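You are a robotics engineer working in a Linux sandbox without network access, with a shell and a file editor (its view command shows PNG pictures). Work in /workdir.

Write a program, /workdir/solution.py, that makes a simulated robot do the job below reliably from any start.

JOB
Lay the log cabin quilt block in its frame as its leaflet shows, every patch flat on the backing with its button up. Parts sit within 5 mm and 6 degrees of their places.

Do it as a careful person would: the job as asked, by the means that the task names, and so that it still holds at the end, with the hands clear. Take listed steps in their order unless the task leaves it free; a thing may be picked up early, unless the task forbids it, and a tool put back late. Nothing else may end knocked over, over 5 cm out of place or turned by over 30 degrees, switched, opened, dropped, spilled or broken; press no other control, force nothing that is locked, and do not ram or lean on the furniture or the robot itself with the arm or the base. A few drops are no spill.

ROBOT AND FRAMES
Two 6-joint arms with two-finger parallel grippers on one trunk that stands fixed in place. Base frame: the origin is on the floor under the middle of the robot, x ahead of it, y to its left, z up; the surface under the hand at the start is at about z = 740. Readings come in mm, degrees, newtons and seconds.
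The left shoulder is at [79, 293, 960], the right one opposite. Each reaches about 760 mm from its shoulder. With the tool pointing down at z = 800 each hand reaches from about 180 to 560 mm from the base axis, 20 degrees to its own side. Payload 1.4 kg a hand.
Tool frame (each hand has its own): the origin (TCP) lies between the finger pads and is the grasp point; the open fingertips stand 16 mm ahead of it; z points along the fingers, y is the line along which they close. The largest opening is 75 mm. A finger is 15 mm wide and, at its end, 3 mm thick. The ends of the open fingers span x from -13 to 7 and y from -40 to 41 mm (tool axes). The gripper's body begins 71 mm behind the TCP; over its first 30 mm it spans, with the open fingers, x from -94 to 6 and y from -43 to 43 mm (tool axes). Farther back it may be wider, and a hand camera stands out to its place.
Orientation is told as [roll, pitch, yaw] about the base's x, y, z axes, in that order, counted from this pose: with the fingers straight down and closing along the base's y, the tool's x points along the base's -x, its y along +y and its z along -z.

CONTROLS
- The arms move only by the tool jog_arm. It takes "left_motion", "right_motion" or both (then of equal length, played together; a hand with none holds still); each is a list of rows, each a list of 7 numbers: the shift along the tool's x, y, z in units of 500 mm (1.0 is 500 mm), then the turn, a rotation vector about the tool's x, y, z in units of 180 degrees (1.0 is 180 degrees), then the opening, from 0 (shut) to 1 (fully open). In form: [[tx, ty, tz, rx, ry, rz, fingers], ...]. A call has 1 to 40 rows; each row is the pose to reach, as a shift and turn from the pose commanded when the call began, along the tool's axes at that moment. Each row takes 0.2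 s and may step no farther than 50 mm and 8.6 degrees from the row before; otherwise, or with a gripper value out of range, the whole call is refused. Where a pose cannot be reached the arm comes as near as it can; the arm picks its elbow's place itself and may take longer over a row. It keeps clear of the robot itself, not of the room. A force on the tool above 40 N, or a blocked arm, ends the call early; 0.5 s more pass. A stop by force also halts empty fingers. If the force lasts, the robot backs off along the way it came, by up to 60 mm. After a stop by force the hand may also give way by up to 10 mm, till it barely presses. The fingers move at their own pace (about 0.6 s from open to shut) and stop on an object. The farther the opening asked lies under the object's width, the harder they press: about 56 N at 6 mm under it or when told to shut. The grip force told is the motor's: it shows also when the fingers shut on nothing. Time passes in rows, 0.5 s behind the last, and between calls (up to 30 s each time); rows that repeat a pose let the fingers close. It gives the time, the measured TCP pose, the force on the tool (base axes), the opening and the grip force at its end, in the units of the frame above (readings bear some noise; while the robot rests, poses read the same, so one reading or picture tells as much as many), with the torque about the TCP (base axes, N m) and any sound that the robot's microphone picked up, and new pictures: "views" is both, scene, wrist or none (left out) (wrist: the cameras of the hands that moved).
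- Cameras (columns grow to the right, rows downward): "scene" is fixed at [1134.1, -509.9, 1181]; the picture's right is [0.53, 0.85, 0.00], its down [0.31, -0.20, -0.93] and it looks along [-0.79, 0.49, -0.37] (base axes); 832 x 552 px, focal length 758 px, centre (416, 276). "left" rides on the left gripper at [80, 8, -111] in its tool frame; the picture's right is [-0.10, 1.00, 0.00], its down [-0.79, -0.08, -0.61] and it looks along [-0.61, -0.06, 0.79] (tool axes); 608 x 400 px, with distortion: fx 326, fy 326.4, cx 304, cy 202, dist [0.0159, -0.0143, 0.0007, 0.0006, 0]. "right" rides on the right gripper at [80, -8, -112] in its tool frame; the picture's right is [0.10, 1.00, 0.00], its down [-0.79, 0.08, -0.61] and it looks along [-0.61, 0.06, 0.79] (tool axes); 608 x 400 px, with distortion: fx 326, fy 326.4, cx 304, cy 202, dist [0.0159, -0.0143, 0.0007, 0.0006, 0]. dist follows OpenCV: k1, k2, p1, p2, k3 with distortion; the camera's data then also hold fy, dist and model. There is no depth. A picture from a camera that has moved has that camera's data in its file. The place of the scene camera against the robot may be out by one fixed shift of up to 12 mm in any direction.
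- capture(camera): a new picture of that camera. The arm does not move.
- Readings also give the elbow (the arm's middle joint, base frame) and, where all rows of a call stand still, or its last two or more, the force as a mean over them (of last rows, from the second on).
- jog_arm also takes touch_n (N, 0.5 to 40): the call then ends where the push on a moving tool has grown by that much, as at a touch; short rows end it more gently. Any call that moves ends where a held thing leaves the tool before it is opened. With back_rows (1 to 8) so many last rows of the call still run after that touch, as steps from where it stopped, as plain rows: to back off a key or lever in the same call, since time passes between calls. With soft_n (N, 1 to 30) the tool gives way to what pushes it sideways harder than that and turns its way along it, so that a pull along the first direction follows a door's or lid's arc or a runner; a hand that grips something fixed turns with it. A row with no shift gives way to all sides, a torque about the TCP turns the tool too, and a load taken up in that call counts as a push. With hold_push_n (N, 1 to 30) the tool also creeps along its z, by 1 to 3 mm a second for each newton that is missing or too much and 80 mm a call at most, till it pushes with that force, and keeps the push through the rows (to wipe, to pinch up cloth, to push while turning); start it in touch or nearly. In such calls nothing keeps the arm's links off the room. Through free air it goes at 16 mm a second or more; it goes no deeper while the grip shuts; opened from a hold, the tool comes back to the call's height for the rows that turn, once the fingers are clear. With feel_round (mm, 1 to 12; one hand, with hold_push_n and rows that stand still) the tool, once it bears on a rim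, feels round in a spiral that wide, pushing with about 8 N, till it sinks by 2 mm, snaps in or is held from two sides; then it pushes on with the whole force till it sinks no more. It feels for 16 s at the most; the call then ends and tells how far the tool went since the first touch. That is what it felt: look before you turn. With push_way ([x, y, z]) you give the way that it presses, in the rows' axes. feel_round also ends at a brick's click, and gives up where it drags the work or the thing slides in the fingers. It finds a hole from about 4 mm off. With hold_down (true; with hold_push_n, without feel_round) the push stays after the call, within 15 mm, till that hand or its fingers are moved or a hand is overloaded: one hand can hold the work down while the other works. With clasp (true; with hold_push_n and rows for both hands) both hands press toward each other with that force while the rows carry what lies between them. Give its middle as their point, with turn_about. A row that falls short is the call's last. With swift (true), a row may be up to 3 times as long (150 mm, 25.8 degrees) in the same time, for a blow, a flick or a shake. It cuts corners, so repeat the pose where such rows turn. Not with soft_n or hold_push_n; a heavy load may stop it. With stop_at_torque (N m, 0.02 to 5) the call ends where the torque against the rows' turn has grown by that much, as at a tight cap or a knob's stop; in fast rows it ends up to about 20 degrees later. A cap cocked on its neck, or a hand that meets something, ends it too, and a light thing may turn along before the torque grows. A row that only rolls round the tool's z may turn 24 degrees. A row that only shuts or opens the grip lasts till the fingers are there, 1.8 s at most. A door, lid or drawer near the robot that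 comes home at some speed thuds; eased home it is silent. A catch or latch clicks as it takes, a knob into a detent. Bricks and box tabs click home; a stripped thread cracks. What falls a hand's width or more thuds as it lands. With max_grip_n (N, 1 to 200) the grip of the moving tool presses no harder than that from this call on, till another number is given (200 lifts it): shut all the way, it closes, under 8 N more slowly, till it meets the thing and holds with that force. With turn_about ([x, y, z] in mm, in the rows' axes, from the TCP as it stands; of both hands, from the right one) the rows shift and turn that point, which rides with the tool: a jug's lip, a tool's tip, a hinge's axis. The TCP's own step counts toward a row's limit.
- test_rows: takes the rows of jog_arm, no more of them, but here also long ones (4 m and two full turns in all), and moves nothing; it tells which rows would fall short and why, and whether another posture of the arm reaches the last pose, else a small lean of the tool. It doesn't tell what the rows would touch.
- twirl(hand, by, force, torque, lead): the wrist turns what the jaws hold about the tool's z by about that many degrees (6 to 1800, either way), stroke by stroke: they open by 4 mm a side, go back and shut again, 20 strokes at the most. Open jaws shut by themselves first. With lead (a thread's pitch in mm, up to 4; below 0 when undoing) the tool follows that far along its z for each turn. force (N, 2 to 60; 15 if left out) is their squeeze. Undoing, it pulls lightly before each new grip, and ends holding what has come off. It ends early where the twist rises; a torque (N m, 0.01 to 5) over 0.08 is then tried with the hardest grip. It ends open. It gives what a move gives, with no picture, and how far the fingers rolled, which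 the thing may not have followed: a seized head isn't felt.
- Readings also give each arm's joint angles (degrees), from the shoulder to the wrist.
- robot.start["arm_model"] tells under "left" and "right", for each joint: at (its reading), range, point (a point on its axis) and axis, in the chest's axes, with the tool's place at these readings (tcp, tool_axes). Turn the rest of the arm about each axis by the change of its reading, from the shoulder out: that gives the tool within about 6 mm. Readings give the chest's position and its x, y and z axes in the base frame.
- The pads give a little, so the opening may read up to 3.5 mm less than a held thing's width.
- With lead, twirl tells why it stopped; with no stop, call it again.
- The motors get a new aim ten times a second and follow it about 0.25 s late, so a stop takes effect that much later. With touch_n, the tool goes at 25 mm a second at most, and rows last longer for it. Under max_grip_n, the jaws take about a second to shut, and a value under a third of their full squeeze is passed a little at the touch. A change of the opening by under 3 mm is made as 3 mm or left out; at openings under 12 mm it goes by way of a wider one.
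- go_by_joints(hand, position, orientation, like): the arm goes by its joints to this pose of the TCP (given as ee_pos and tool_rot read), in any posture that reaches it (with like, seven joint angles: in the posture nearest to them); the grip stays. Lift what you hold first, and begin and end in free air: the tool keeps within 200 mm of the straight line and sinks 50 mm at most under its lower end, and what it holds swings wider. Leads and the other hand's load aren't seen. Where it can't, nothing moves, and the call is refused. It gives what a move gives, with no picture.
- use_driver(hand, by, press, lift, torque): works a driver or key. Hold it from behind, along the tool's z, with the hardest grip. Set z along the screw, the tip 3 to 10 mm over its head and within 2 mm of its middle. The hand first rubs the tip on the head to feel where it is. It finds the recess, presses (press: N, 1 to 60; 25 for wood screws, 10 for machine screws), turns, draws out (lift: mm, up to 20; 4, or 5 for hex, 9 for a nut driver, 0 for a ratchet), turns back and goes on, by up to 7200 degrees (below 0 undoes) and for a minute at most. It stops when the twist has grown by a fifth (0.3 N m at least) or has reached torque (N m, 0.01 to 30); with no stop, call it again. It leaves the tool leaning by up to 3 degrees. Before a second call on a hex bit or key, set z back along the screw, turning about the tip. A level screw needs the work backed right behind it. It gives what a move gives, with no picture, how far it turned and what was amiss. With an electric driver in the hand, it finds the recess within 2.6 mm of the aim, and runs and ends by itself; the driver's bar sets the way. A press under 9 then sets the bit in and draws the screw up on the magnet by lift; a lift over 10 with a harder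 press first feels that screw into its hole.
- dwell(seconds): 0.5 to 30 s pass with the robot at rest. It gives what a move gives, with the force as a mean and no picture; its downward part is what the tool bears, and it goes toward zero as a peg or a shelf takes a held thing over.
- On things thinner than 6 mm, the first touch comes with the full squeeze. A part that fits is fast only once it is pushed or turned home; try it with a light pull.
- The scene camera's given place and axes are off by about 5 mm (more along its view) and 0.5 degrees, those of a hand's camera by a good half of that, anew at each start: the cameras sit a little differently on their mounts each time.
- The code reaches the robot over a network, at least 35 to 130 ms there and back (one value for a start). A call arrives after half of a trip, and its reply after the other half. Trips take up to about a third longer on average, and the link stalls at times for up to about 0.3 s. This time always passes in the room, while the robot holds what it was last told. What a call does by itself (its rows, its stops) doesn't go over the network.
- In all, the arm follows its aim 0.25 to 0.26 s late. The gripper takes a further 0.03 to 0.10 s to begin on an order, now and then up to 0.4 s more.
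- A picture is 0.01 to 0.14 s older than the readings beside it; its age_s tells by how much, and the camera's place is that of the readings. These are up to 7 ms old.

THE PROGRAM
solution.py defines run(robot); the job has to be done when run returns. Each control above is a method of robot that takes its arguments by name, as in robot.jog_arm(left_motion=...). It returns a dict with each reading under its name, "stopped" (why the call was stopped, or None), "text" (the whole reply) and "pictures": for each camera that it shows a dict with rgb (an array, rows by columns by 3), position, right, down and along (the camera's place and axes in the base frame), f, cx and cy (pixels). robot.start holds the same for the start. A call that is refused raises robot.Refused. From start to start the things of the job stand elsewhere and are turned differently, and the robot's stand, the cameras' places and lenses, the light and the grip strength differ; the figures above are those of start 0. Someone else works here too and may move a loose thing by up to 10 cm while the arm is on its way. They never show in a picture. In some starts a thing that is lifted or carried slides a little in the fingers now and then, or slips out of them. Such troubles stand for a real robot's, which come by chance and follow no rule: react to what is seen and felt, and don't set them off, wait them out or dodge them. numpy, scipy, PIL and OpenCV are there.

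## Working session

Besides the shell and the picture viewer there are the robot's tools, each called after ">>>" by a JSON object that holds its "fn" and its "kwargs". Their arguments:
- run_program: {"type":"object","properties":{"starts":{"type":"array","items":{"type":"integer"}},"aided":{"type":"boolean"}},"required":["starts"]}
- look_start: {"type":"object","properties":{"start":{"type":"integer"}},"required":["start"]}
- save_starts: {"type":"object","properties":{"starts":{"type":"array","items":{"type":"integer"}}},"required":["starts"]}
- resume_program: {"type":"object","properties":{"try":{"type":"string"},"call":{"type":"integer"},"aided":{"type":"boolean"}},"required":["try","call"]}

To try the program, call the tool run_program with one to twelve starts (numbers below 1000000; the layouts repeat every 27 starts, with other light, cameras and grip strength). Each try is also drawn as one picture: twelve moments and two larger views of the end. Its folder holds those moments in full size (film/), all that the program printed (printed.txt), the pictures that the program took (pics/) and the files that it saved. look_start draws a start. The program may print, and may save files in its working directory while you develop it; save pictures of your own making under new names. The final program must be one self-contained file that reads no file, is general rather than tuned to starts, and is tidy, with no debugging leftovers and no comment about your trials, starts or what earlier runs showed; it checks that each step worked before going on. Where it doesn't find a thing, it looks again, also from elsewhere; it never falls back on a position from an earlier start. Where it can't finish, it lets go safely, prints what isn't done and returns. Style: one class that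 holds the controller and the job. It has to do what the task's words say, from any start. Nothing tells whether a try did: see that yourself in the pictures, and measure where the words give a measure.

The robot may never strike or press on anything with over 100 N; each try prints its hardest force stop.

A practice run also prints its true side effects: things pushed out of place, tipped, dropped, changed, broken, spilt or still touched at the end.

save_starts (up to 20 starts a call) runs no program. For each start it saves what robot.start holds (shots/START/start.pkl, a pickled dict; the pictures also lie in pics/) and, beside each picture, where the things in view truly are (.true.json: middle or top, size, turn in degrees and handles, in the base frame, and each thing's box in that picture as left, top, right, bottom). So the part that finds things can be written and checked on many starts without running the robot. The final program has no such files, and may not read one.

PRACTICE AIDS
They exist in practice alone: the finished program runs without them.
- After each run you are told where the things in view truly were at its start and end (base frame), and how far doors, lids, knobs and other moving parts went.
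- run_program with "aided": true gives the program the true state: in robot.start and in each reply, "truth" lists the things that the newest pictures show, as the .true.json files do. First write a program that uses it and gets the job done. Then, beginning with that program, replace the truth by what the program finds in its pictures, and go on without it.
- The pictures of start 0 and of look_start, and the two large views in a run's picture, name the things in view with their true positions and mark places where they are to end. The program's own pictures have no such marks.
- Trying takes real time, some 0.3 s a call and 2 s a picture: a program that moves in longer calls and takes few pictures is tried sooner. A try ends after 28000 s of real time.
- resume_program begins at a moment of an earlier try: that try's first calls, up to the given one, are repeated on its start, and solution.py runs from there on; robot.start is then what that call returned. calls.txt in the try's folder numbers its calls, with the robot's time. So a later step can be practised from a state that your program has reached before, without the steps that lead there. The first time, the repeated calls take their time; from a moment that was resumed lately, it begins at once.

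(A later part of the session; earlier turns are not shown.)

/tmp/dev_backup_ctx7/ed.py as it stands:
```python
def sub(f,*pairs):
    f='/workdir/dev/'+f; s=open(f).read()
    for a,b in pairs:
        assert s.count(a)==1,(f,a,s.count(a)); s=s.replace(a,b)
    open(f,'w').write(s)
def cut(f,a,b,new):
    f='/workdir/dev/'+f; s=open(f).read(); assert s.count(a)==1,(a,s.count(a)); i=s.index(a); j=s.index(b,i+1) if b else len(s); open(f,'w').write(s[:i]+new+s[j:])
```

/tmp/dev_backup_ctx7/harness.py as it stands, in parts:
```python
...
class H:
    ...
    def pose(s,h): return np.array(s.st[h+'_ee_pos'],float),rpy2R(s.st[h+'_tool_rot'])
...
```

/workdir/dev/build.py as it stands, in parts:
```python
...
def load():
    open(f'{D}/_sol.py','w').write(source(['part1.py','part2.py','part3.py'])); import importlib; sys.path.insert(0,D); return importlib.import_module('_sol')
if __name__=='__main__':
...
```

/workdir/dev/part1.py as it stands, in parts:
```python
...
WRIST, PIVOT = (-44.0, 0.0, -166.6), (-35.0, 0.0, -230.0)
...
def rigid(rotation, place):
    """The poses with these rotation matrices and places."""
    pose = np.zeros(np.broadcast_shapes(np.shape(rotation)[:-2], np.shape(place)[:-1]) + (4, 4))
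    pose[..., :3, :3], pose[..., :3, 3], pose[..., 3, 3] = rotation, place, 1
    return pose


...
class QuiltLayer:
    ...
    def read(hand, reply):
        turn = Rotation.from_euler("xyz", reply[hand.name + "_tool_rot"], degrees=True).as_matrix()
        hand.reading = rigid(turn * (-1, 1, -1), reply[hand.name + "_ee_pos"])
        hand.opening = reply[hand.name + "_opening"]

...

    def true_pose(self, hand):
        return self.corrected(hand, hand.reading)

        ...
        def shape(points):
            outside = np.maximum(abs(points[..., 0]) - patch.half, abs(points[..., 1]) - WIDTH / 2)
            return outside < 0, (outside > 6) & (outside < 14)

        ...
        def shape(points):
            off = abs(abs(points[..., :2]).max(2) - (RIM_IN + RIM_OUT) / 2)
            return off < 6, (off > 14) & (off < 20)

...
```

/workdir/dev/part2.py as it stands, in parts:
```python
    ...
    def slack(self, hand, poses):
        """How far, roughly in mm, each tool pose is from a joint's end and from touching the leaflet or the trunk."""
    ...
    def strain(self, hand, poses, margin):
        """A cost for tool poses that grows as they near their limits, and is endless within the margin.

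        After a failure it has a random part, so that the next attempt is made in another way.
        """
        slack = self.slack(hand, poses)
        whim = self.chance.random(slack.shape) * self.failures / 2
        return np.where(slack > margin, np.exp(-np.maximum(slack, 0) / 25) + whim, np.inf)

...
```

```bash
cd /workdir && sed -n 1,270p dev/part3.py
```

```text
    # ---- Looking for things

    def scene_view(self):
        return self.make_view(self.robot.capture(camera="scene")["pictures"]["scene"])

    def find_leaflet(self, views):
        """Note where the leaflet stands, if one of these views shows it; gives the pose of its face."""
        score, face = max(map(self.search_leaflet, views), key=lambda result: result[0])
        self.leaflet = level(face, face[2, 3]) @ planar(*-BOARD_MIDDLE) if score > 0.33 else None
        return face

    def nearest_hand(self, point):
        return min(self.hands, key=lambda hand: norm(hand.base[:2] - point[:2]))

    def survey(self):
        """Find the leaflet, calibrate the hands and map the table, the frame and the patches."""
        pictures = self.robot.start["pictures"]
        first = {hand.name: self.make_view(pictures[hand.name], hand) for hand in self.hands}
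        face = self.find_leaflet([self.make_view(pictures["scene"]), *first.values()])
        for hand in self.hands:
            self.back_off(hand)
        if self.leaflet is None:
            for hand in self.hands:
                self.park(hand)
            face = self.find_leaflet([self.scene_view(), *map(self.snapshot, self.hands)])
        self.leaflet_home = self.leaflet
        if self.leaflet_covers_work():
            self.lift_leaflet(face)
        for hand in self.hands:
            views = self.look_round(hand, 0)
            self.calibrate(hand, [first[hand.name]] + views)
            self.take_stock(views)
        for thing in self.things():
            if thing.pose is None:
                self.find(thing)

    def look_round(self, hand, turn):
        """Views of this hand's part of the table, with the camera turned by about so much."""
        points = [point for point in SURVEY if self.nearest_hand(point) is hand]
        return [self.snapshot(hand) for point in points if self.view_from(hand, point, 270, turn)]

    def take_stock(self, views):
        for view in views:
            self.observe(view, [thing for thing in self.things() if thing.pose is None])
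        for view in views:
            self.map_table(self.develop(view))

    def things(self):
        return [self.frame] + self.patches

    def find(self, thing):
        """Look for a thing where it was, then round about, then all over the table."""
        sweep = [(x, y) for x in (230, 370, 510, 650) for y in (-260, -90, 80, 250)]
        if thing.pose is None:
            spots = [(point, 230, turn) for turn in (40, -40) for point in sweep]
        else:
            place = thing.pose[:2, 3]
            spots = [(place, 250, 0), (place, 230, 60), (place, 230, -60)]
            spots += [(point, 230, 0) for point in sorted(sweep, key=lambda point: norm(point - place))]
        for point, height, turn in spots:
            for hand in sorted(self.hands, key=lambda hand: norm(hand.base[:2] - point) + 150 * hand.parked):
                if self.view_from(hand, point, height, turn):
                    if self.look(hand, thing):
                        return
                    break
        raise LookupError(f"the {thing.name} is nowhere to be seen")

    # ---- Planning

    @staticmethod
    def grips(point, yaws, tilts):
        """Tool poses, in a thing's axes, whose fingertips hold an upright at this point and end level with it."""
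        yaws, tilts = (grid.ravel() for grid in np.meshgrid(yaws, tilts))
        poses, lean = tool_poses(np.zeros(3), yaws, tilts), np.radians(tilts)
        pads = np.column_stack([np.clip(tilts / 10, -4, 4), 0 * lean - 1, 0 * lean + 11])
        poses[:, :3, 3] = point - np.einsum("nij,nj->ni", poses[:, :3, :3], pads)
        poses[:, 2, 3] = point[2] + 16 * np.cos(lean) + 7 * abs(np.sin(lean))
        return poses, yaws, tilts

    def reach_cost(self, hand, poses, margin):
        """The cost of coming down to these tool poses; a hand that leans far may set its camera on something."""
        *camera, radius = HAND_BALLS[-1]
        cameras, costs = poses[..., :3, :3] @ camera + poses[..., :3, 3], self.strain(hand, poses, margin)
        for thing in self.things():
            outside = abs(carry(inv(thing.pose), cameras)) - (thing.half, thing.half_width, THICK)
            costs = costs + 1.5 * (norm(np.maximum(outside, 0), axis=-1) < radius + 3)
        return costs + sum(self.strain(hand, over(poses, height), margin) for height in (18, HOVER)) / 2

    def button_grips(self, hand, patch, margin):
        """The ways for the hand to take the patch by its button: tool poses in its axes, their tilts and costs."""
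        grips, yaws, tilts = self.grips(np.array([0, 0, 1.0]), np.arange(0, 360, 10), np.r_[-35:51:5, 52.5, 55])
        costs = self.reach_cost(hand, patch.pose @ grips, margin) + (tilts / 22) ** 2
        costs += 0.3 * np.cos(np.radians(yaws)) ** 2 * (patch.length > 60)
        usable = np.isfinite(costs)
        return grips[usable], tilts[usable], costs[usable]

    def plan_lay(self, patch, margin):
        """The best (hand, grip, cell) to carry the patch straight into its cell, if there is any."""
        best = (np.inf, None)
        for hand in self.hands:
            grips, tilts, costs = self.button_grips(hand, patch, margin)
            upright = (tilts >= -10) & (tilts <= 20)
            grips, costs = grips[upright], costs[upright] + 0.4 * hand.parked
            for flip in range(0, 360, patch.period) if len(grips) else ():
                cell = patch.cell @ planar(yaw=flip)
                poses = [self.frame.pose @ pose @ grips for pose in self.way_in(patch, cell)]
                total = costs + self.reach_cost(hand, poses[0], margin) + self.strain(hand, poses[-1], margin)
                if total.min() < best[0]:
                    best = (total.min(), (hand, grips[total.argmin()], cell))
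        return best[1]

    def plan_aside(self, patch, place, keep_clear):
        """A (hand, grip, pose) that puts the patch on free table, from where it can be laid in a frame at place."""
        free = self.paint(self.open_table(), keep_clear, 0)
        for other in self.things():
            if other is not patch:
                self.paint(free, self.footprint(other, margin=6), 0)
        layers, options = self.layers(place, 25) or self.hands, []
        for yaw in range(0, patch.period, 30):
            outline = self.footprint(patch, planar(yaw=yaw), 12 - self.daring / 4) / MAP_CELL
            kernel = cv2.fillConvexPoly(np.zeros((51, 51), np.uint8), np.int32(np.round(outline + 25)), 1)
            cells = np.argwhere(cv2.erode(free, kernel, borderValue=0)[::4, ::4])[:, ::-1] * 4
            for point in MAP_CORNER + cells * MAP_CELL:
                reach = min(abs(norm(point - hand.base[:2]) - 380) for hand in layers)
                options.append((norm(point - patch.pose[:2, 3]) / 300 + (reach / 110) ** 4, *point, yaw))
        choices = {hand.name: self.button_grips(hand, patch, 6 - self.daring / 6) for hand in self.hands}
        best, tried = (np.inf, None), 0
        for cost, x, y, yaw in sorted(options):
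            if cost > best[0] or (tried > 60 and best[1]):
                break
            for hand in self.hands:
                grips, _, costs = choices[hand.name]
                if not len(grips) or norm((x, y) - hand.base[:2]) > 660 or x < 240 - self.daring:
                    continue
                tried += 1
                for flip in range(0, 360, patch.period):
                    pose = planar(x, y, TABLE + THICK, yaw + flip)
                    total = cost + costs + 0.4 * hand.parked + self.reach_cost(hand, pose @ grips, 15)
                    if total.min() < best[0]:
                        best = (total.min(), (hand, grips[total.argmin()], pose))
        return best[1]

    def layers(self, place, spare=0.0):
        """The hands that can lay every patch in a frame at this pose."""
        if place[0, 3] < 330 - spare:
            return []
        if self.leaflet_home is not None:
            x, y = (inv(self.leaflet_home) @ place)[:2, 3]
            if np.hypot(max(abs(x) - LEAFLET_HALF, 0), max(-y, y - LEAFLET_DEPTH, 0)) < 160 - spare:
                return []
        return [hand for hand in self.hands if 300 - spare < norm(place[:2, 3] - hand.base[:2]) < 468 + spare]

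    def plan_draw(self, place, margin):
        """The best (hand, grip) to draw the frame by its rim to this pose, if there is any."""
        middle, best = (RIM_IN + RIM_OUT) / 2, (np.inf, None)
        holds = [planar(yaw=turn) @ planar(along, side * middle)
                 for turn in range(0, 360, 90) for side in (-1, 1) for along in (-58, -30, 0)]
        leaning, _, tilts = self.grips(np.array([0, 0, 3.0]), [0], np.arange(0, 51, 5))
        grips, tilts = np.concatenate([hold @ leaning for hold in holds]), np.tile(tilts, len(holds))
        for hand in self.hands:
            costs = self.reach_cost(hand, self.frame.pose @ grips, margin) + (tilts / 28) ** 4 + 0.4 * hand.parked
            costs = costs + self.reach_cost(hand, place @ grips, 15)
            for index in np.argsort(costs)[:8]:
                way = self.line(hand, self.frame.pose @ grips[index], place @ grips[index])
                if costs[index] < best[0] and self.slack(hand, way).min() > 0:
                    best = (costs[index], (hand, grips[index]))
        return best[1]

    def corridor(self, place, margin):
        return np.vstack([self.footprint(self.frame, pose, margin) for pose in (self.frame.pose, place)])

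    def in_the_way(self, place, margin):
        """The loose patches that the frame would meet on its way to this pose."""
        shift = place[:2, 3] - self.frame.pose[:2, 3]
        ahead = self.corridor(place, margin) + margin * shift / (norm(shift) + 1e-9)
        loose = [patch for patch in self.patches if patch.in_frame is None]
        return [patch for patch in loose if self.overlap(self.footprint(patch), ahead)]

    def plan_place(self):
        """Where to draw the frame so that it can be filled and few patches have to be moved first."""
        frame, options = self.frame.pose, []
        table = self.paint(self.open_table(), self.footprint(self.frame, margin=12), 1)
        handy = {(hand.name, patch.name): (abs(self.button_grips(hand, patch, 15)[1]) <= 25).any()
                 for hand in self.hands for patch in self.patches}
        for x, y, turn in np.mgrid[330:600:15, -330:331:15, -30:31:15].reshape(3, -1).T:
            place = planar(x, y, frame[2, 3], heading(frame) + turn)
            layers = self.layers(place)
            if not layers or (self.paint(0 * table, self.corridor(place, 0), 1) > table).any():
                continue
            blocking = [patch.name for patch in self.in_the_way(place, 12)]
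            moves = sum(patch.name in blocking or not any(handy[hand.name, patch.name] for hand in layers)
                        for patch in self.patches if patch.in_frame is None)
            reach = min(norm(place[:2, 3] - hand.base[:2]) for hand in layers)
            cost = moves + reach / 70 + gap(frame, place)[0] / 250 + abs(turn) / 40
            options.append((cost + self.chance.random() * max(self.failures - 1, 0), x, y, turn))
        for margin in (8, -10):
            for _, x, y, turn in sorted(options)[:150]:
                place = planar(x, y, frame[2, 3], heading(frame) + turn)
                if self.plan_draw(place, margin):
                    return place
        return None

    def dare(self, task, planner, *arguments):
        """A planner's answer, with less and less room kept from the leaflet and the trunk till there is one.

        Where there is none, the map may lack some free table, so it is looked at afresh for the next attempt.
        """
        for self.daring in (0.0, 10.0, 20.0, 28.0):
            plan = planner(*arguments)
            if plan is not None:
                return plan
        self.daring = 0.0
        for hand in self.hands:
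            self.take_stock(self.look_round(hand, 45 * (-1) ** self.failures))
        raise RuntimeError(f"there is no way to {task}")

    # ---- Handling

    def expect(self, hand, thing):
        """Look at a thing that ought to be under the hand; if it is not, find it and give up this step."""
        if not self.look(hand, thing):
            self.lost = thing
            raise RuntimeError(f"the {thing.name} was not where expected")

    def approach(self, hand, thing, grip, opening, depth):
        """Come down over a thing, guided by the camera, to this depth below the grip."""
        def above(height):
            return thing.pose @ raised(grip, height)

        self.travel(hand, over(above(0), HOVER), opening)
        self.expect(hand, thing)
        for _ in range(4):
            goal = above(18)
            if self.slack(hand, self.corrected(hand, above(0), -1)) < -1:
                raise RuntimeError(f"the {thing.name} is out of this grip's reach")
            self.lower(hand, [raised(goal, max(0, (self.true_pose(hand) - goal)[2, 3] - 12)), goal], 12)
            if not self.look(hand, thing) or gap(goal, above(18))[0] < 3:
                break
        self.lower(hand, [above(-depth)], 5)

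    def shut_on(self, hand, thing):
        self.set_fingers(hand, 0.0)
        if not 8 < hand.opening < 19:
            self.lost = thing
            raise RuntimeError(f"the fingers missed the {thing.name}")

    def pick(self, hand, patch, grip):
        """Rest the fingertips on the patch, take it by its button and lift it."""
        self.approach(hand, patch, grip, BUTTON_OPENING, 4)
        self.shut_on(hand, patch)
        tool = self.true_pose(hand)
        hand.load, hand.origin = patch, patch.pose
        hand.grip = inv(tool) @ raised(patch.pose, (tool - patch.pose @ grip)[2, 3])
        hand.grip[1, 3] += -1 - carry(hand.grip, (0, 0, 5))[1]
        patch.in_frame = None
        self.rise(hand)
        self.check_load(hand, False)

    def rise(self, hand):
        low, high = (over(hand.reading, height) for height in (18, HOVER + 4))
        self.jog(hand, [*self.line(hand, hand.command, low, 14), *self.line(hand, low, high, 14)])

    def check_load(self, hand, over_frame=True):
        """Look at the carried patch and the frame under it; raises if either is gone."""
        wanted = [self.frame] * over_frame
        seen = hand.opening < 8 or self.look(hand, *wanted) or self.look(hand, *wanted)
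        self.check_grip(hand)
        if not seen:
            self.lost = self.frame
```

```bash
cd /workdir && sed -n 270,521p dev/part3.py
```

```text
            self.lost = self.frame
            raise RuntimeError("the frame was not where expected")

    def let_go(self, hand, opening=23.0):
        """Open the fingers with the hand at ease, and rise."""
        patch, hand.load = hand.load, None
        if patch:
            pose = self.true_pose(hand) @ hand.grip
            self.record(patch, self.laid_flat(pose), hand.looked)
        if gap(hand.command, hand.reading)[0] > 12 or not patch:
            self.jog(hand, self.line(hand, hand.command, raised(hand.reading, -1), 5))
        self.set_fingers(hand, opening)
        self.rise(hand)

    def put_down(self, hand, pose):
        self.travel(hand, over(pose @ inv(hand.grip), HOVER))
        self.check_load(hand, False)
        self.lower(hand, [over(pose @ inv(hand.grip), height) for height in (18, -3)], 8)
        self.let_go(hand)

    def set_aside(self, patch, place, keep_clear):
        hand, grip, pose = self.dare(f"move the {patch.name} aside", self.plan_aside, patch, place, keep_clear)
        self.pick(hand, patch, grip)
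        self.put_down(hand, pose)
        self.expect(hand, patch)

    def bring_frame(self):
        """Clear a way for the frame and draw it within reach."""
        place = self.dare("draw the frame within reach", self.plan_place)
        for _ in self.patches:
            blocking = self.in_the_way(place, 10)
            if not blocking:
                break
            nearest = min(blocking, key=lambda patch: patch.pose[0, 3])
            self.set_aside(nearest, place, self.corridor(place, 22))
        hand, grip = self.dare("reach the frame's rim", lambda: self.plan_draw(place, 8) or self.plan_draw(place, -10))
        before = self.frame.pose
        self.approach(hand, self.frame, grip, 44.0, 0)
        self.shut_on(hand, self.frame)
        if gap(before, self.frame.pose)[0] > 35 and self.in_the_way(place, 0):
            raise RuntimeError("the frame is no longer where its way was cleared")
        goal = self.corrected(hand, place @ inv(self.frame.pose) @ self.true_pose(hand), -1)
        self.record(self.frame, place, None)
        self.jog(hand, self.line(hand, hand.command, goal, 12))
        self.let_go(hand, 44.0)
        self.lost = self.frame

    @staticmethod
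    def inward(cell):
        """The way, in the frame's axes, from a cell to the patches that are laid before it."""
        column, row = cell[:2, 3] / PITCH
        return -np.sign([column * (abs(column) > abs(row)), row * (abs(row) >= abs(column)), 0])

    @staticmethod
    def at_rim(cell):
        return abs(cell[:2, 3]).max() > 1.5 * PITCH

    def way_in(self, patch, cell):
        """The poses, in the frame's axes, through which a patch goes into its cell: above, beside, against and in.

        It comes down a little outside and slides in against those laid before. One that goes next to the rim dips its
        inner edge, so that it pushes them together while its outer edge glides off the rim.
        """
        inward, at_rim = self.inward(cell), self.at_rim(cell)
        depths = [(carry(other.in_frame, corners(other.half, WIDTH / 2)) - cell[:3, 3]) @ inward
                  for other in self.patches if other.in_frame is not None and other is not patch]
        outside = np.clip(WIDTH / 2 - np.min(depths, initial=WIDTH / 2), 0, 8) + 4
        # An end that would meet the rim is kept off it; the next strip pushes it home.
        along = cell[:3, 3] - inward * (cell[:3, 3] @ inward) - (0, 0, THICK)
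        foot = cell[:3, 3] - (0, 0, THICK) - 2.2 * np.sign(along) * (patch.length == 4 * PITCH)
        dip = Rotation.from_rotvec(np.cross((0, 0, 1), inward) * 7 * at_rim, degrees=True).as_matrix()
        # The last two strips have the opposite rim behind what they push.
        push, height = (4.0 if inward.sum() > 0 else 1.2, RIM_TOP) if at_rim else (1.2, 6.0)
        stops = ((dip, -outside, THICK + 7), (dip, -outside, height), (dip, push, height), (np.eye(3), push, 0))
        return [rigid(turn @ cell[:3, :3], foot + inward * slide + (0, 0, up)) @ planar(z=THICK)
                for turn, slide, up in stops]

    def load_in_frame(self, hand):
        return inv(self.frame.pose) @ self.true_pose(hand) @ hand.grip

    def tool_for(self, hand, pose):
        """The tool pose that brings the carried patch to this pose in the frame's axes."""
        return self.frame.pose @ pose @ inv(hand.grip)

    def align(self, hand, pose):
        """Bring the carried patch to a pose in the frame's axes, guided by the camera."""
        for _ in range(3):
            goal = self.tool_for(hand, pose)
            self.settle(hand, goal)
            self.check_load(hand)
            distance, angle = gap(goal @ hand.grip, self.frame.pose @ pose)
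            if distance < 3 and angle < 2:
                break

    def press(self, hand, poses):
        """Lead the carried patch through these poses in the frame's axes; tells whether it then lies on the backing."""
        self.lower(hand, [self.tool_for(hand, pose) for pose in poses], 2.5)
        hand.doubt = hand.doubt + np.diag([4.0, 0, 0])
        self.check_load(hand)
        return self.load_in_frame(hand)[2, 3] < THICK + 6.5

    def lay(self, hand, patch, grip, cell):
        """Carry a patch to its cell and work it in; it is let go only once it lies on the backing."""
        self.pick(hand, patch, grip)
        self.travel(hand, self.tool_for(hand, raised(self.way_in(patch, cell)[0], 24)))
        self.check_load(hand)
        for _ in range(3):
            self.align(hand, self.way_in(patch, cell)[0])
            _, beside, against, home = self.way_in(patch, cell)
            home = raised(home, -PRESS)
            rocking = [planar(*self.inward(cell)) @ home @ twist(np.array([5, 0, 0, 0, 1.5, 0]) * sign)
                       for sign in (1, -1, 0)]
            if self.press(hand, [beside, against, home]) or (self.at_rim(cell) and self.press(hand, rocking)):
                break
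            self.jog(hand, self.line(hand, hand.command, raised(hand.command, 30), 6))
        else:
            raise RuntimeError(f"the {patch.name} does not go into its place")
        self.let_go(hand)

    def inspect(self):
        """Measure the patches in the frame against its rim, and look from elsewhere for any that does not show."""
        self.find(self.frame)
        for patch in [patch for patch in self.in_frame() if patch.seen is not self.frame.seen]:
            self.find(patch)

    # ---- Holding the leaflet

    def leaflet_covers_work(self):
        """Whether the leaflet stands between the arms, where it covers things and leaves no room to work."""
        return self.leaflet is not None and all(abs(carry(self.leaflet, BOARD_MIDDLE)[:2]) < (600, 120))

    def plan_lift(self, hand, face):
        """Tool poses, a row apart, that lift the leaflet by its top edge and swing it out about the shoulder."""
        edge = face @ twist(np.r_[0, norm(BOARD_MIDDLE), 0, -90, 0, 0])
        grip = min(edge @ tool_poses((0, 0, -28), (0, 180), 20), key=lambda pose: pose[0, 0])
        outward = self.arm_axes(hand, grip)[:, 0]
        lifted = planar(*outward * 20) @ raised(grip, 70)
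        swings = [twist_about(hand.base, (0, 0, 0, 0, 0, angle * hand.side)) for angle in range(2, 77, 2)]
        return np.array([grip, *self.line(hand, grip, lifted, 8), *(swings @ lifted)])

    def lift_leaflet(self, face):
        """Have one hand hold the leaflet out at its side, which leaves the work to the other."""
        for _ in range(3):
            hand, stand = self.nearest_hand(carry(face, (0, norm(BOARD_MIDDLE), 0))), self.leaflet
            way = self.plan_lift(hand, face)
            self.park(hand)
            self.travel(hand, planar(*face[:3, 1] * 85) @ way[0], FULL_OPENING)
            self.jog(hand, [*self.line(hand, hand.command, way[0], 8), way[0]])
            self.holder = (hand, way)
            self.set_fingers(hand, 0.0)
            self.jog(hand, way)
            face = self.find_leaflet([self.scene_view()])
            if not self.leaflet_covers_work():
                self.leaflet = level(way[-1] @ inv(way[0]) @ stand, TABLE)
                self.hands = [other for other in self.hands if other is not hand]
                return
            self.holder = None
        raise RuntimeError("the leaflet cannot be lifted off the work")

    def return_leaflet(self):
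        """Swing the leaflet back, if it is held, and stand it where it stood."""
        if self.holder:
            (hand, way), self.holder, self.leaflet = self.holder, None, self.leaflet_home
            reached = norm(way[:, :3, 3] - hand.command[:3, 3], axis=1).argmin()
            self.jog(hand, [*way[reached::-1], *self.line(hand, way[0], raised(way[0], -25), 4)])
            self.let_go(hand, FULL_OPENING)
            self.jog(hand, self.line(hand, hand.command, hand.command @ planar(z=-50), 12))
            self.park(hand)
            self.find_leaflet([self.scene_view()])
            if not self.leaflet_covers_work():
                raise RuntimeError("the leaflet does not stand in its place again")

    # ---- The job

    def is_laid(self, patch):
        """Whether the patch lies flat at its cell; what little it is off is taken up as the frame fills."""
        if patch.in_frame is None or not self.lies_flat(patch, patch.pose):
            return False
        off = inv(patch.cell) @ patch.in_frame
        return norm(off[:2, 3]) < 8 and abs(wrap(heading(off), patch.period)) < 9

    def step(self):
        """Do the next thing that the block needs; tells whether it is finished."""
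        self.daring = 0.0
        if self.lost:
            self.find(self.lost)
            self.lost = None
        if self.in_frame():
            self.inspect()
        done = next((index for index, patch in enumerate(self.patches) if not self.is_laid(patch)), None)
        if done is None:
            return True
        askew = [patch for patch in self.patches if not self.lies_flat(patch, patch.pose)]
        if not askew and not self.layers(self.frame.pose, 25):
            self.bring_frame()
            return False
        strays = askew or [patch for patch in self.patches[done + 1:] if patch.in_frame is not None]
        patch = max(askew, key=lambda patch: patch.pose[2, 3]) if askew else (strays or [self.patches[done]])[-1]
        plan = not strays and (self.plan_lay(patch, 10) or self.plan_lay(patch, 3))
        if plan:
            self.lay(plan[0], patch, *plan[1:])
        else:
            self.set_aside(patch, self.frame.pose, self.footprint(self.frame, margin=10))
        return False

    def recover(self):
        """After a step that failed: put back what a hand holds, and rise."""
        for hand in self.hands:
            if hand.load and hand.opening > 8:
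                self.put_down(hand, hand.origin)
            elif hand.load or hand.reading[2, 3] < TABLE + THICK + 40:
                self.lost = hand.load or self.lost
                self.let_go(hand, BUTTON_OPENING)

    def fill_frame(self):
        """Take step after step, trying each one again till it has failed too often."""
        for _ in range(50):
            try:
                if self.failures:
                    self.recover()
                if self.step():
                    return
                self.failures = 0
            except (RuntimeError, self.robot.Refused) as trouble:
                self.failures += 1
                if self.failures > 5:
                    raise
                print(f"Trying again: {trouble}.")
        raise RuntimeError("the patches do not stay in their places")

    def withdraw(self):
        """Put down whatever is still held and take both hands clear."""
        for action in (self.recover, *(partial(self.park, hand) for hand in self.hands), self.return_leaflet):
            try:
                action()
            except (RuntimeError, self.robot.Refused) as trouble:
                print(f"Not done: {trouble}.")

    def do_job(self):
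        """Lay the block, or say what is left undone; either way the hands end empty and clear."""
        try:
            self.survey()
            self.fill_frame()
            print("The block is laid.")
        except Exception as trouble:
            missing = ", ".join(patch.name for patch in self.patches if not self.is_laid(patch))
            print(f"Not done: {trouble}. Not in place when last seen: {missing or 'no patch'}.")
        self.withdraw()


def run(robot):
    QuiltLayer(robot).do_job()
```

```bash
cd /workdir; cat dev/judge.py
```

```text
# usage: lines "start fx fy fyaw  x y yaw (x9)"; prints the worst offsets from the cells
import sys,numpy as np
B=[(30,0,0,0),(30,0,1,0),(60,1,.5,90),(60,.5,-1,0),(90,-1,0,90),(90,0,2,0),(120,2,.5,90),(120,.5,-2,0),(150,-2,0,90)]
for line in sys.stdin:
    v=[float(x) for x in line.split()]
    if not v: continue
    f=complex(v[1],v[2]); P=np.array(v[4:]).reshape(9,3); res=[]
    for k in range(4):
        a=v[3]+90*k; r=np.exp(1j*np.radians(a))
        d=max(abs(complex(*p[:2])-f-r*30*complex(b[1],b[2])) for p,b in zip(P,B))
        t=max(abs((p[2]+90-a-b[3]+per/2)%per-per/2) for p,b in zip(P,B) for per in [90 if b[0]==30 else 180])
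        res.append((round(d,1),t))
    print(int(v[0]),*min(res),end=' | ')
```

```bash
cd /workdir && sed -n 300,430p dev/part1.py
```

```text
        fall = -cv2.GaussianBlur(np.gradient(profile, 0.25, axis=1), (9, 1), 2)[:, 3:-3]
        best = fall.argmax(1)
        return steps[3:-3][best], fall.max(1) * (best > 0) * (best < fall.shape[1] - 1)

    def calibrate(self, hand, views):
        """Find the camera's colour cast from the table, and its true place on the gripper from the fingers."""
        ground = carry(planar(420, -70, TABLE), lattice(220, 220, 8))
        colours = [self.lookup(view.raw, self.project(view, ground))[self.sample(view, ground)[1] > 0]
                   for view in views]
        white = np.median(np.vstack(colours), 0)
        hand.white = np.float32(white / white[1])
        fields = [-np.log(blur(view.raw.max(2).astype(np.float32), 0.8) + 10) for view in views]
        share, nudges = np.linspace(0.12, 0.88, 8)[:, None], [twist(step) for step in np.eye(6) * 0.01]
        spread, change = np.array([2, 2, 3, 0.25, 0.25, 0.25]), np.zeros(6)
        for radius in (22, 14, 8, 5, 3, 3, 3):
            mount, rows, misses = hand.mount @ twist(change), [], []
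            for view, field in zip(views, fields):
                outline = self.finger_outline(view.opening)
                points = (outline[:, :-1, None] * (1 - share) + outline[:, 1:, None] * share).reshape(-1, 3)
                along = np.diff(self.project(view, outline, mount), axis=1) * np.array([-1, 1])[:, None, None]
                normals = np.repeat((along[..., ::-1] * (1, -1) / norm(along, axis=2, keepdims=True)), 8, 1)
                normals, pixels = normals.reshape(-1, 2), self.project(view, points, mount)
                miss, fall = self.edge_offsets(field, pixels, normals, radius)
                slopes = [((self.project(view, points, mount @ nudge) - pixels) * normals).sum(1) for nudge in nudges]
                rows.append(np.column_stack(slopes)[fall > 0.08] / 0.01)
                misses.append(miss[fall > 0.08])
            rows, misses, step = np.vstack(rows), np.concatenate(misses), np.zeros(6)
            for _ in range(6):
                weighed = rows.T / np.hypot(1, (misses - rows @ step) / 0.7) / len(views)
                step = np.linalg.solve(weighed @ rows + np.diag(spread ** -2), weighed @ misses - change / spread ** 2)
            change += step
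        hand.mount = hand.mount @ twist(change)

    # ---- Measuring poses

    @staticmethod
    def appearance(patch, eye, alone):
        """How the patch looks from eye, drawn in the plane of its top, and which of that drawing can be trusted."""
        margin = 14
        points = lattice(patch.length / 2 + margin, PITCH / 2 + margin)[..., :2]
        slant = (points - eye[:2]) / max(eye[2], 30)
        count = 3 + int(3 * min(norm(eye[:2]) / max(eye[2], 30), 3))
        layers = [np.minimum(*np.moveaxis((patch.half, WIDTH / 2) - abs(points + slant * depth), -1, 0))
                  for depth in (0, *np.linspace(1, THICK - 0.7, count))]
        solid = np.max(layers[1:], 0) - 0.15
        top = np.minimum(layers[0], solid)
        button = np.max([radius - norm(points - slant * height, axis=2) for height, radius in BUTTON], 0)
        image = np.ones(points.shape[:2] + (3,))
        face = cv2.copyMakeBorder(patch.print, *[margin] * 4, cv2.BORDER_REPLICATE)
        for depth, colour in ((solid, patch.print.mean((0, 1)) * 0.7), (top, face),
                              (button, 0.85 * patch.print[15, patch.length // 2])):
            image += np.clip(depth + 0.5, 0, 1)[..., None] * (colour - image)
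        if patch.length > PITCH:
            area = solid > -4 if alone else top > 1
        elif alone:
            area = (solid > -4) & ((top > 0) | (solid < 1.5))
        else:
            area = (top > 0) | ((top > -2.5) & (solid < top + 0.3))
        return np.float32(image), np.float32(area), np.float32(button < -1.5)

    @staticmethod
    def pattern(patch, image, seen, sigma):
        """What is compared of a patch. The squares show little print, so their hue counts, free of all shade."""
        if patch.length > PITCH:
            return contrast(image, seen, sigma)
        own, hue = (colour / (colour.sum(-1, keepdims=True) + 1e-3) - 1 / 3
                    for colour in (np.median(patch.print, (0, 1)), image))
        likeness = (hue @ own - norm(np.cross(hue, own), axis=2)) / (own @ own)
        likeness = np.float32(np.clip(likeness, 0, 1.3))[..., None].repeat(3, 2)
        return (blur(likeness, sigma, seen) - blur(likeness, 4, seen)) * seen[..., None]

    def print_evidence(self, view, item, coarseness):
        """The slopes and misses that tell how the patch must move for its print to match the picture."""
        patch, eye = item.thing, carry(inv(item.pose), view.camera[:3, 3])
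        model, area, plain = self.appearance(patch, eye, item.alone and patch.length == PITCH)
        points = lattice(area.shape[1] / 2, area.shape[0] / 2)
        image, seen = self.sample(view, carry(item.pose, points), item.free)
        seen *= area * plain
        inner = cv2.erode(seen, np.ones((3, 3), np.uint8)) > 0
        item.share, item.score = seen.sum() / (area * plain).sum(), 0.0
        if inner.sum() < 60:
            return np.zeros((0, 6)), np.zeros(0)
        sigma, pixel = 0.4 * coarseness + 0.3, norm(eye) / view.focal[0]
        found = self.pattern(patch, image, seen, sigma)
        wanted = self.pattern(patch, model, seen, np.hypot(sigma, 0.9 * pixel))
        agree, power = (found * wanted).sum(), (wanted ** 2).sum()
        tint = norm(chroma(image[inner].mean(0)) - chroma(model[inner].mean(0)))
        doubt = tint - 0.2 if patch.length > PITCH else 0.7 - agree / power
        item.score = agree / np.sqrt(power * (found ** 2).sum() + 1e-9) - max(0, doubt)
        gain, rays = max(agree / power, 0.3), (points[inner] - eye)[:, None]
        down, right = (-gain * slope[inner] for slope in np.gradient(wanted, axis=(0, 1)))
        shifts = np.dstack([right, down, -(right * rays[..., 0] + down * rays[..., 1]) / rays[..., 2]])
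        slopes = np.dstack([shifts, np.radians(np.cross(points[inner][:, None], shifts))])
        misses = (found - gain * wanted)[inner]
        size = (misses ** 2).mean(1, keepdims=True)
        weights = 1 / np.sqrt(15 * (size + 2 * size.mean()) / 3 + 1e-6)
        return (slopes * weights[..., None]).reshape(-1, 6), (misses * weights).ravel()

    def rim_evidence(self, view, item, coarseness):
        """The slopes and misses that tell how the frame must move for its rim to match the picture."""
        eye, points, outs, sides = carry(inv(item.pose), view.camera[:3, 3]), [], [], []
        for side in range(4):
            turn = planar(yaw=90 * side)
            for half, sign, foot in ((RIM_OUT, 1, -BACKING), (RIM_IN, -1, 0)):
                wall_shows = sign * (eye @ turn[:3, 0] - half) > 0
                along = np.arange(6 - half, half - 5, 4.0)
                points += [carry(turn, (half, y, foot if wall_shows else RIM_TOP)) for y in along]
                outs += [sign * turn[:3, 0]] * len(along)
                sides += [side % 2] * len(along)
        points, outs, sides = np.array(points), np.array(outs), np.array(sides)
        pixels = self.project(view, carry(item.pose, points))
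        flow = np.dstack([self.project(view, carry(item.pose, points + step)) - pixels for step in np.eye(3)])
        along = np.einsum("nij,nj->ni", flow, np.cross((0, 0, 1), outs))
        normals = along[:, ::-1] * (1, -1) / (norm(along, axis=1, keepdims=True) + 1e-9)
        normals *= np.sign(np.einsum("ni,nij,nj->n", normals, flow, outs))[:, None]
        radius = max(2.5, 3 * coarseness)
        ends = pixels[:, None] + np.array([-radius - 1, 0, radius + 1])[:, None] * normals[:, None]
        shown = self.lookup(item.free * np.uint8(255), ends).min(1) > 250
        # Hue alone tells the rim's outline from the shade on its walls; the plain colours then place it exactly.
        red, _, blue = np.moveaxis(view.rgb, -1, 0)
        field = np.minimum((red - blue) / (red + blue + 0.05), 0.3) if coarseness > 1.5 else red - 1.25 * blue
        misses, fall = self.edge_offsets(field, pixels, normals, radius)
        used = shown & (fall > (0.02 if coarseness > 1.5 else 0.03))
        close = used & (abs(misses) < 2)
        item.share = min(1.0, min((close & (sides == side)).sum() for side in (0, 1)) / 24)
        item.score = close.sum() / max(shown.sum(), 1)
        shifts = np.einsum("ni,nij->nj", normals, flow)
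        weights = used / np.hypot(1.5, misses * 2 / coarseness)
        return np.hstack([shifts, np.radians(np.cross(points, shifts))]) * weights[:, None], misses * weights

    def vagueness(self, view, item):
```

View /workdir/start0/pics/000_scene.png

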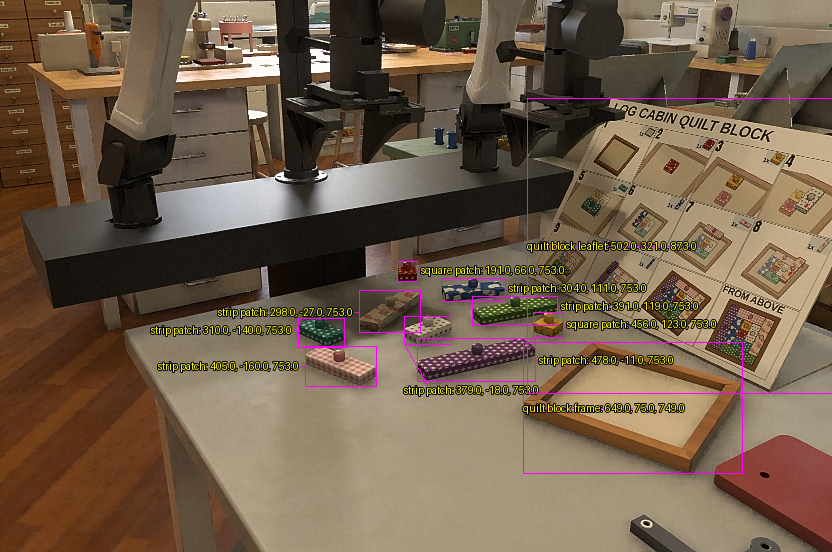

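```bash
cd /workdir && ls shots/0 shots/0/pics; cat shots/0/pics/*scene*.true.json | head -c 2500; ls runs/029_start1000 runs/029_start1000/film
```

```text
shots/0:
pics
start.pkl

shots/0/pics:
000_left.json
000_left.png
000_left.true.json
000_right.json
000_right.png
000_right.true.json
000_scene.json
000_scene.png
000_scene.true.json
{"time_s": 0.0, "things": [{"name": "quilt block frame", "centre": [649.0, 75.0, 749.0], "size": [179.0, 179.0, 18.0], "yaw": 22.0, "tilt": 0, "foot_top_z": [740.0, 758.0], "box": [523, 342, 742, 473]}, {"name": "square patch", "centre": [191.0, 66.0, 753.0], "size": [30.0, 30.0, 26.0], "yaw": -28.0, "tilt": 0, "foot_top_z": [740.0, 766.0], "box": [397, 261, 417, 281]}, {"name": "square patch", "centre": [456.0, 123.0, 753.0], "size": [30.0, 30.0, 26.0], "yaw": 19.0, "tilt": 0, "foot_top_z": [740.0, 766.0], "box": [533, 312, 563, 337]}, {"name": "strip patch", "centre": [379.0, -18.0, 753.0], "size": [30.0, 60.0, 26.0], "yaw": 10.0, "tilt": 0, "foot_top_z": [740.0, 766.0], "box": [404, 316, 451, 344]}, {"name": "strip patch", "centre": [310.0, -140.0, 753.0], "size": [30.0, 60.0, 26.0], "yaw": 104.0, "tilt": 0, "foot_top_z": [740.0, 766.0], "box": [298, 318, 344, 347]}, {"name": "strip patch", "centre": [304.0, 111.0, 753.0], "size": [30.0, 90.0, 26.0], "yaw": -20.0, "tilt": 0, "foot_top_z": [740.0, 766.0], "box": [441, 278, 505, 301]}, {"name": "strip patch", "centre": [405.0, -160.0, 753.0], "size": [30.0, 90.0, 26.0], "yaw": -69.0, "tilt": 0, "foot_top_z": [740.0, 766.0], "box": [305, 346, 376, 386]}, {"name": "strip patch", "centre": [298.0, -27.0, 753.0], "size": [30.0, 120.0, 26.0], "yaw": 29.0, "tilt": 0, "foot_top_z": [740.0, 766.0], "box": [359, 290, 420, 332]}, {"name": "strip patch", "centre": [391.0, 119.0, 753.0], "size": [30.0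, 120.0, 26.0], "yaw": -10.0, "tilt": 0, "foot_top_z": [740.0, 766.0], "box": [472, 296, 557, 325]}, {"name": "strip patch", "centre": [478.0, -11.0, 753.0], "size": [30.0, 150.0, 26.0], "yaw": -8.0, "tilt": 0, "foot_top_z": [740.0, 766.0], "box": [417, 338, 535, 381]}, {"name": "quilt block leaflet", "centre": [502.0, 321.0, 873.0], "size": [420.0, 193.0, 265.0], "yaw": 0.0, "tilt": 0, "foot_top_z": [740.0, 1005.0], "box": [527, 98, 832, 393]}]}runs/029_start1000:
calls.txt
film
film.png
pics
printed.txt
solution.py

runs/029_start1000/film:
00_0s.png
01_26s.png
02_70s.png
03_88s.png
04_117s.png
05_151s.png
06_197s.png
07_248s.png
08_308s.png
09_371s.png
10_463s.png
11_543s.png
```

```bash
cd /workdir/dev && cat ed.py tr.sh ov.py && cp part1.py part1_029.bak && cp part2.py part2_029.bak && cp part3.py part3_029.bak && python - <<'EOF'
from ed import *
cut('part1.py','    @staticmethod\n    def arm_axes','    def true_pose','''    @staticmethod
    def arm_axes(hand, poses):
        """The level axes along and across the plane in which the arm stands for each tool pose."""
        out = (poses[..., :3, :3] @ WRIST + poses[..., :3, 3] - hand.base) * (1, 1, 0)
        return np.stack([out, np.cross((0, 0, 1), out)], -1) / norm(out, axis=-1)[..., None, None]

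    def error_steps(self, hand, poses):
        """The shift and turn of the tool, in base axes, for a unit of each part of the hand's error.

        The error holds the wrist's height and its two leans. Place and heading are taken as read.
        """
        axes, steps = self.arm_axes(hand, poses), np.zeros(poses.shape[:-2] + (6, 3))
        sinking = np.cross((poses[..., :3, :3] @ PIVOT)[..., None], axes, axis=-2)[..., 2, :]
        steps[..., 2, 0], steps[..., 2, 1:], steps[..., 3:, 1:] = 1, np.radians(sinking), axes
        return steps

    def corrected(self, hand, poses, sign=1):
        """The true tool poses for readings, or with sign -1 the readings for true poses."""
        steps = self.error_steps(hand, poses) @ hand.error * sign
        turns = Rotation.from_rotvec(steps[..., 3:], degrees=True).as_matrix()
        return rigid(turns @ poses[..., :3, :3], poses[..., :3, 3] + steps[..., :3])

''')
sub('part2.py',('''        slack = self.slack(hand, poses)
        whim''','''        slack = self.slack(hand, self.corrected(hand, poses, -1))
        whim'''))
EOF
grep -n "def arm_axes" -A26 part1.py | head -40
```

```text
def sub(f,*pairs):
    f='/workdir/dev/'+f; s=open(f).read()
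    for a,b in pairs:
        assert s.count(a)==1,(f,a,s.count(a)); s=s.replace(a,b)
    open(f,'w').write(s)
def cut(f,a,b,new):
    f='/workdir/dev/'+f; s=open(f).read(); assert s.count(a)==1,(a,s.count(a)); i=s.index(a); j=s.index(b,i+1) if b else len(s); open(f,'w').write(s[:i]+new+s[j:])
#!/bin/bash
# usage: tr.sh RUN [grep-pattern] [from] [to]
cat /workdir/runs/$1*/trace.txt | awk -v a=${3:-0} -v b=${4:-99999} '($1+0>=a && $1+0<=b)' | grep -E "${2:-.}" | sed 's/look //; s/ [0-9.]*s$//; s/  */ /g; s/\[ /[/g' | cut -c1-${W:-170}
from case import *
def draw(q,v,k=1):
    im=v.raw[...,::-1].copy()
    if k!=1: im=cv2.resize(im,None,fx=k,fy=k,interpolation=cv2.INTER_CUBIC)
    def poly(P,c):
        P=np.concatenate([np.linspace(a,b,8) for a,b in zip(P,np.roll(P,-1,0))])
        if S.carry(np.linalg.inv(v.camera),P)[:,2].min()>15: cv2.polylines(im,[np.int32(((q.project(v,P)+.5)*k-.5)*16)],True,c,1,cv2.LINE_AA,4)
    if q.frame.pose is not None:
        for h,z in((S.RIM_OUT,S.RIM_TOP),(S.RIM_IN,S.RIM_TOP),(S.RIM_IN,0)): poly(S.carry(q.frame.pose,S.corners(h,h,z)),(255,255,0))
    for p in q.patches:
        pose=v.camera@np.linalg.inv(v.hand.mount)@v.hand.grip if p is v.hand.load else p.pose
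        if pose is not None: poly(S.carry(pose,S.corners(p.half,S.WIDTH/2)),(0,255,255) if p is not v.hand.load else (0,0,255))
    return im
if __name__=='__main__':
    ims=[]
    for n in map(int,sys.argv[2:]):
        q,h,v,w=case(sys.argv[1],n); seen=q.observe(v,w); im=draw(q,v); cv2.putText(im,f'{n} '+','.join(t.name[:2] for t in seen),(5,390),0,0.6,(0,255,255),2); ims.append(im)
    grid(ims,3 if len(ims)>4 else 2,'/workdir/dev/t.png')
214:    def arm_axes(hand, poses):
215-        """The level axes along and across the plane in which the arm stands for each tool pose."""
216-        out = (poses[..., :3, :3] @ WRIST + poses[..., :3, 3] - hand.base) * (1, 1, 0)
217-        return np.stack([out, np.cross((0, 0, 1), out)], -1) / norm(out, axis=-1)[..., None, None]
218-
219-    def error_steps(self, hand, poses):
220-        """The shift and turn of the tool, in base axes, for a unit of each part of the hand's error.
221-
222-        The error holds the wrist's height and its two leans. Place and heading are taken as read.
223-        """
224-        axes, steps = self.arm_axes(hand, poses), np.zeros(poses.shape[:-2] + (6, 3))
225-        sinking = np.cross((poses[..., :3, :3] @ PIVOT)[..., None], axes, axis=-2)[..., 2, :]
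226-        steps[..., 2, 0], steps[..., 2, 1:], steps[..., 3:, 1:] = 1, np.radians(sinking), axes
227-        return steps
228-
229-    def corrected(self, hand, poses, sign=1):
230-        """The true tool poses for readings, or with sign -1 the readings for true poses."""
231-        steps = self.error_steps(hand, poses) @ hand.error * sign
232-        turns = Rotation.from_rotvec(steps[..., 3:], degrees=True).as_matrix()
233-        return rigid(turns @ poses[..., :3, :3], poses[..., :3, 3] + steps[..., :3])
234-
235-    def true_pose(self, hand):
236-        return self.corrected(hand, hand.reading)
237-
238-    def make_view(self, picture, hand=None):
239-        """A picture with its lens and, for a hand's camera, the readings that go with it."""
240-        view = Record(hand=hand, raw=picture["rgb"], camera=self.camera_pose(picture),
```

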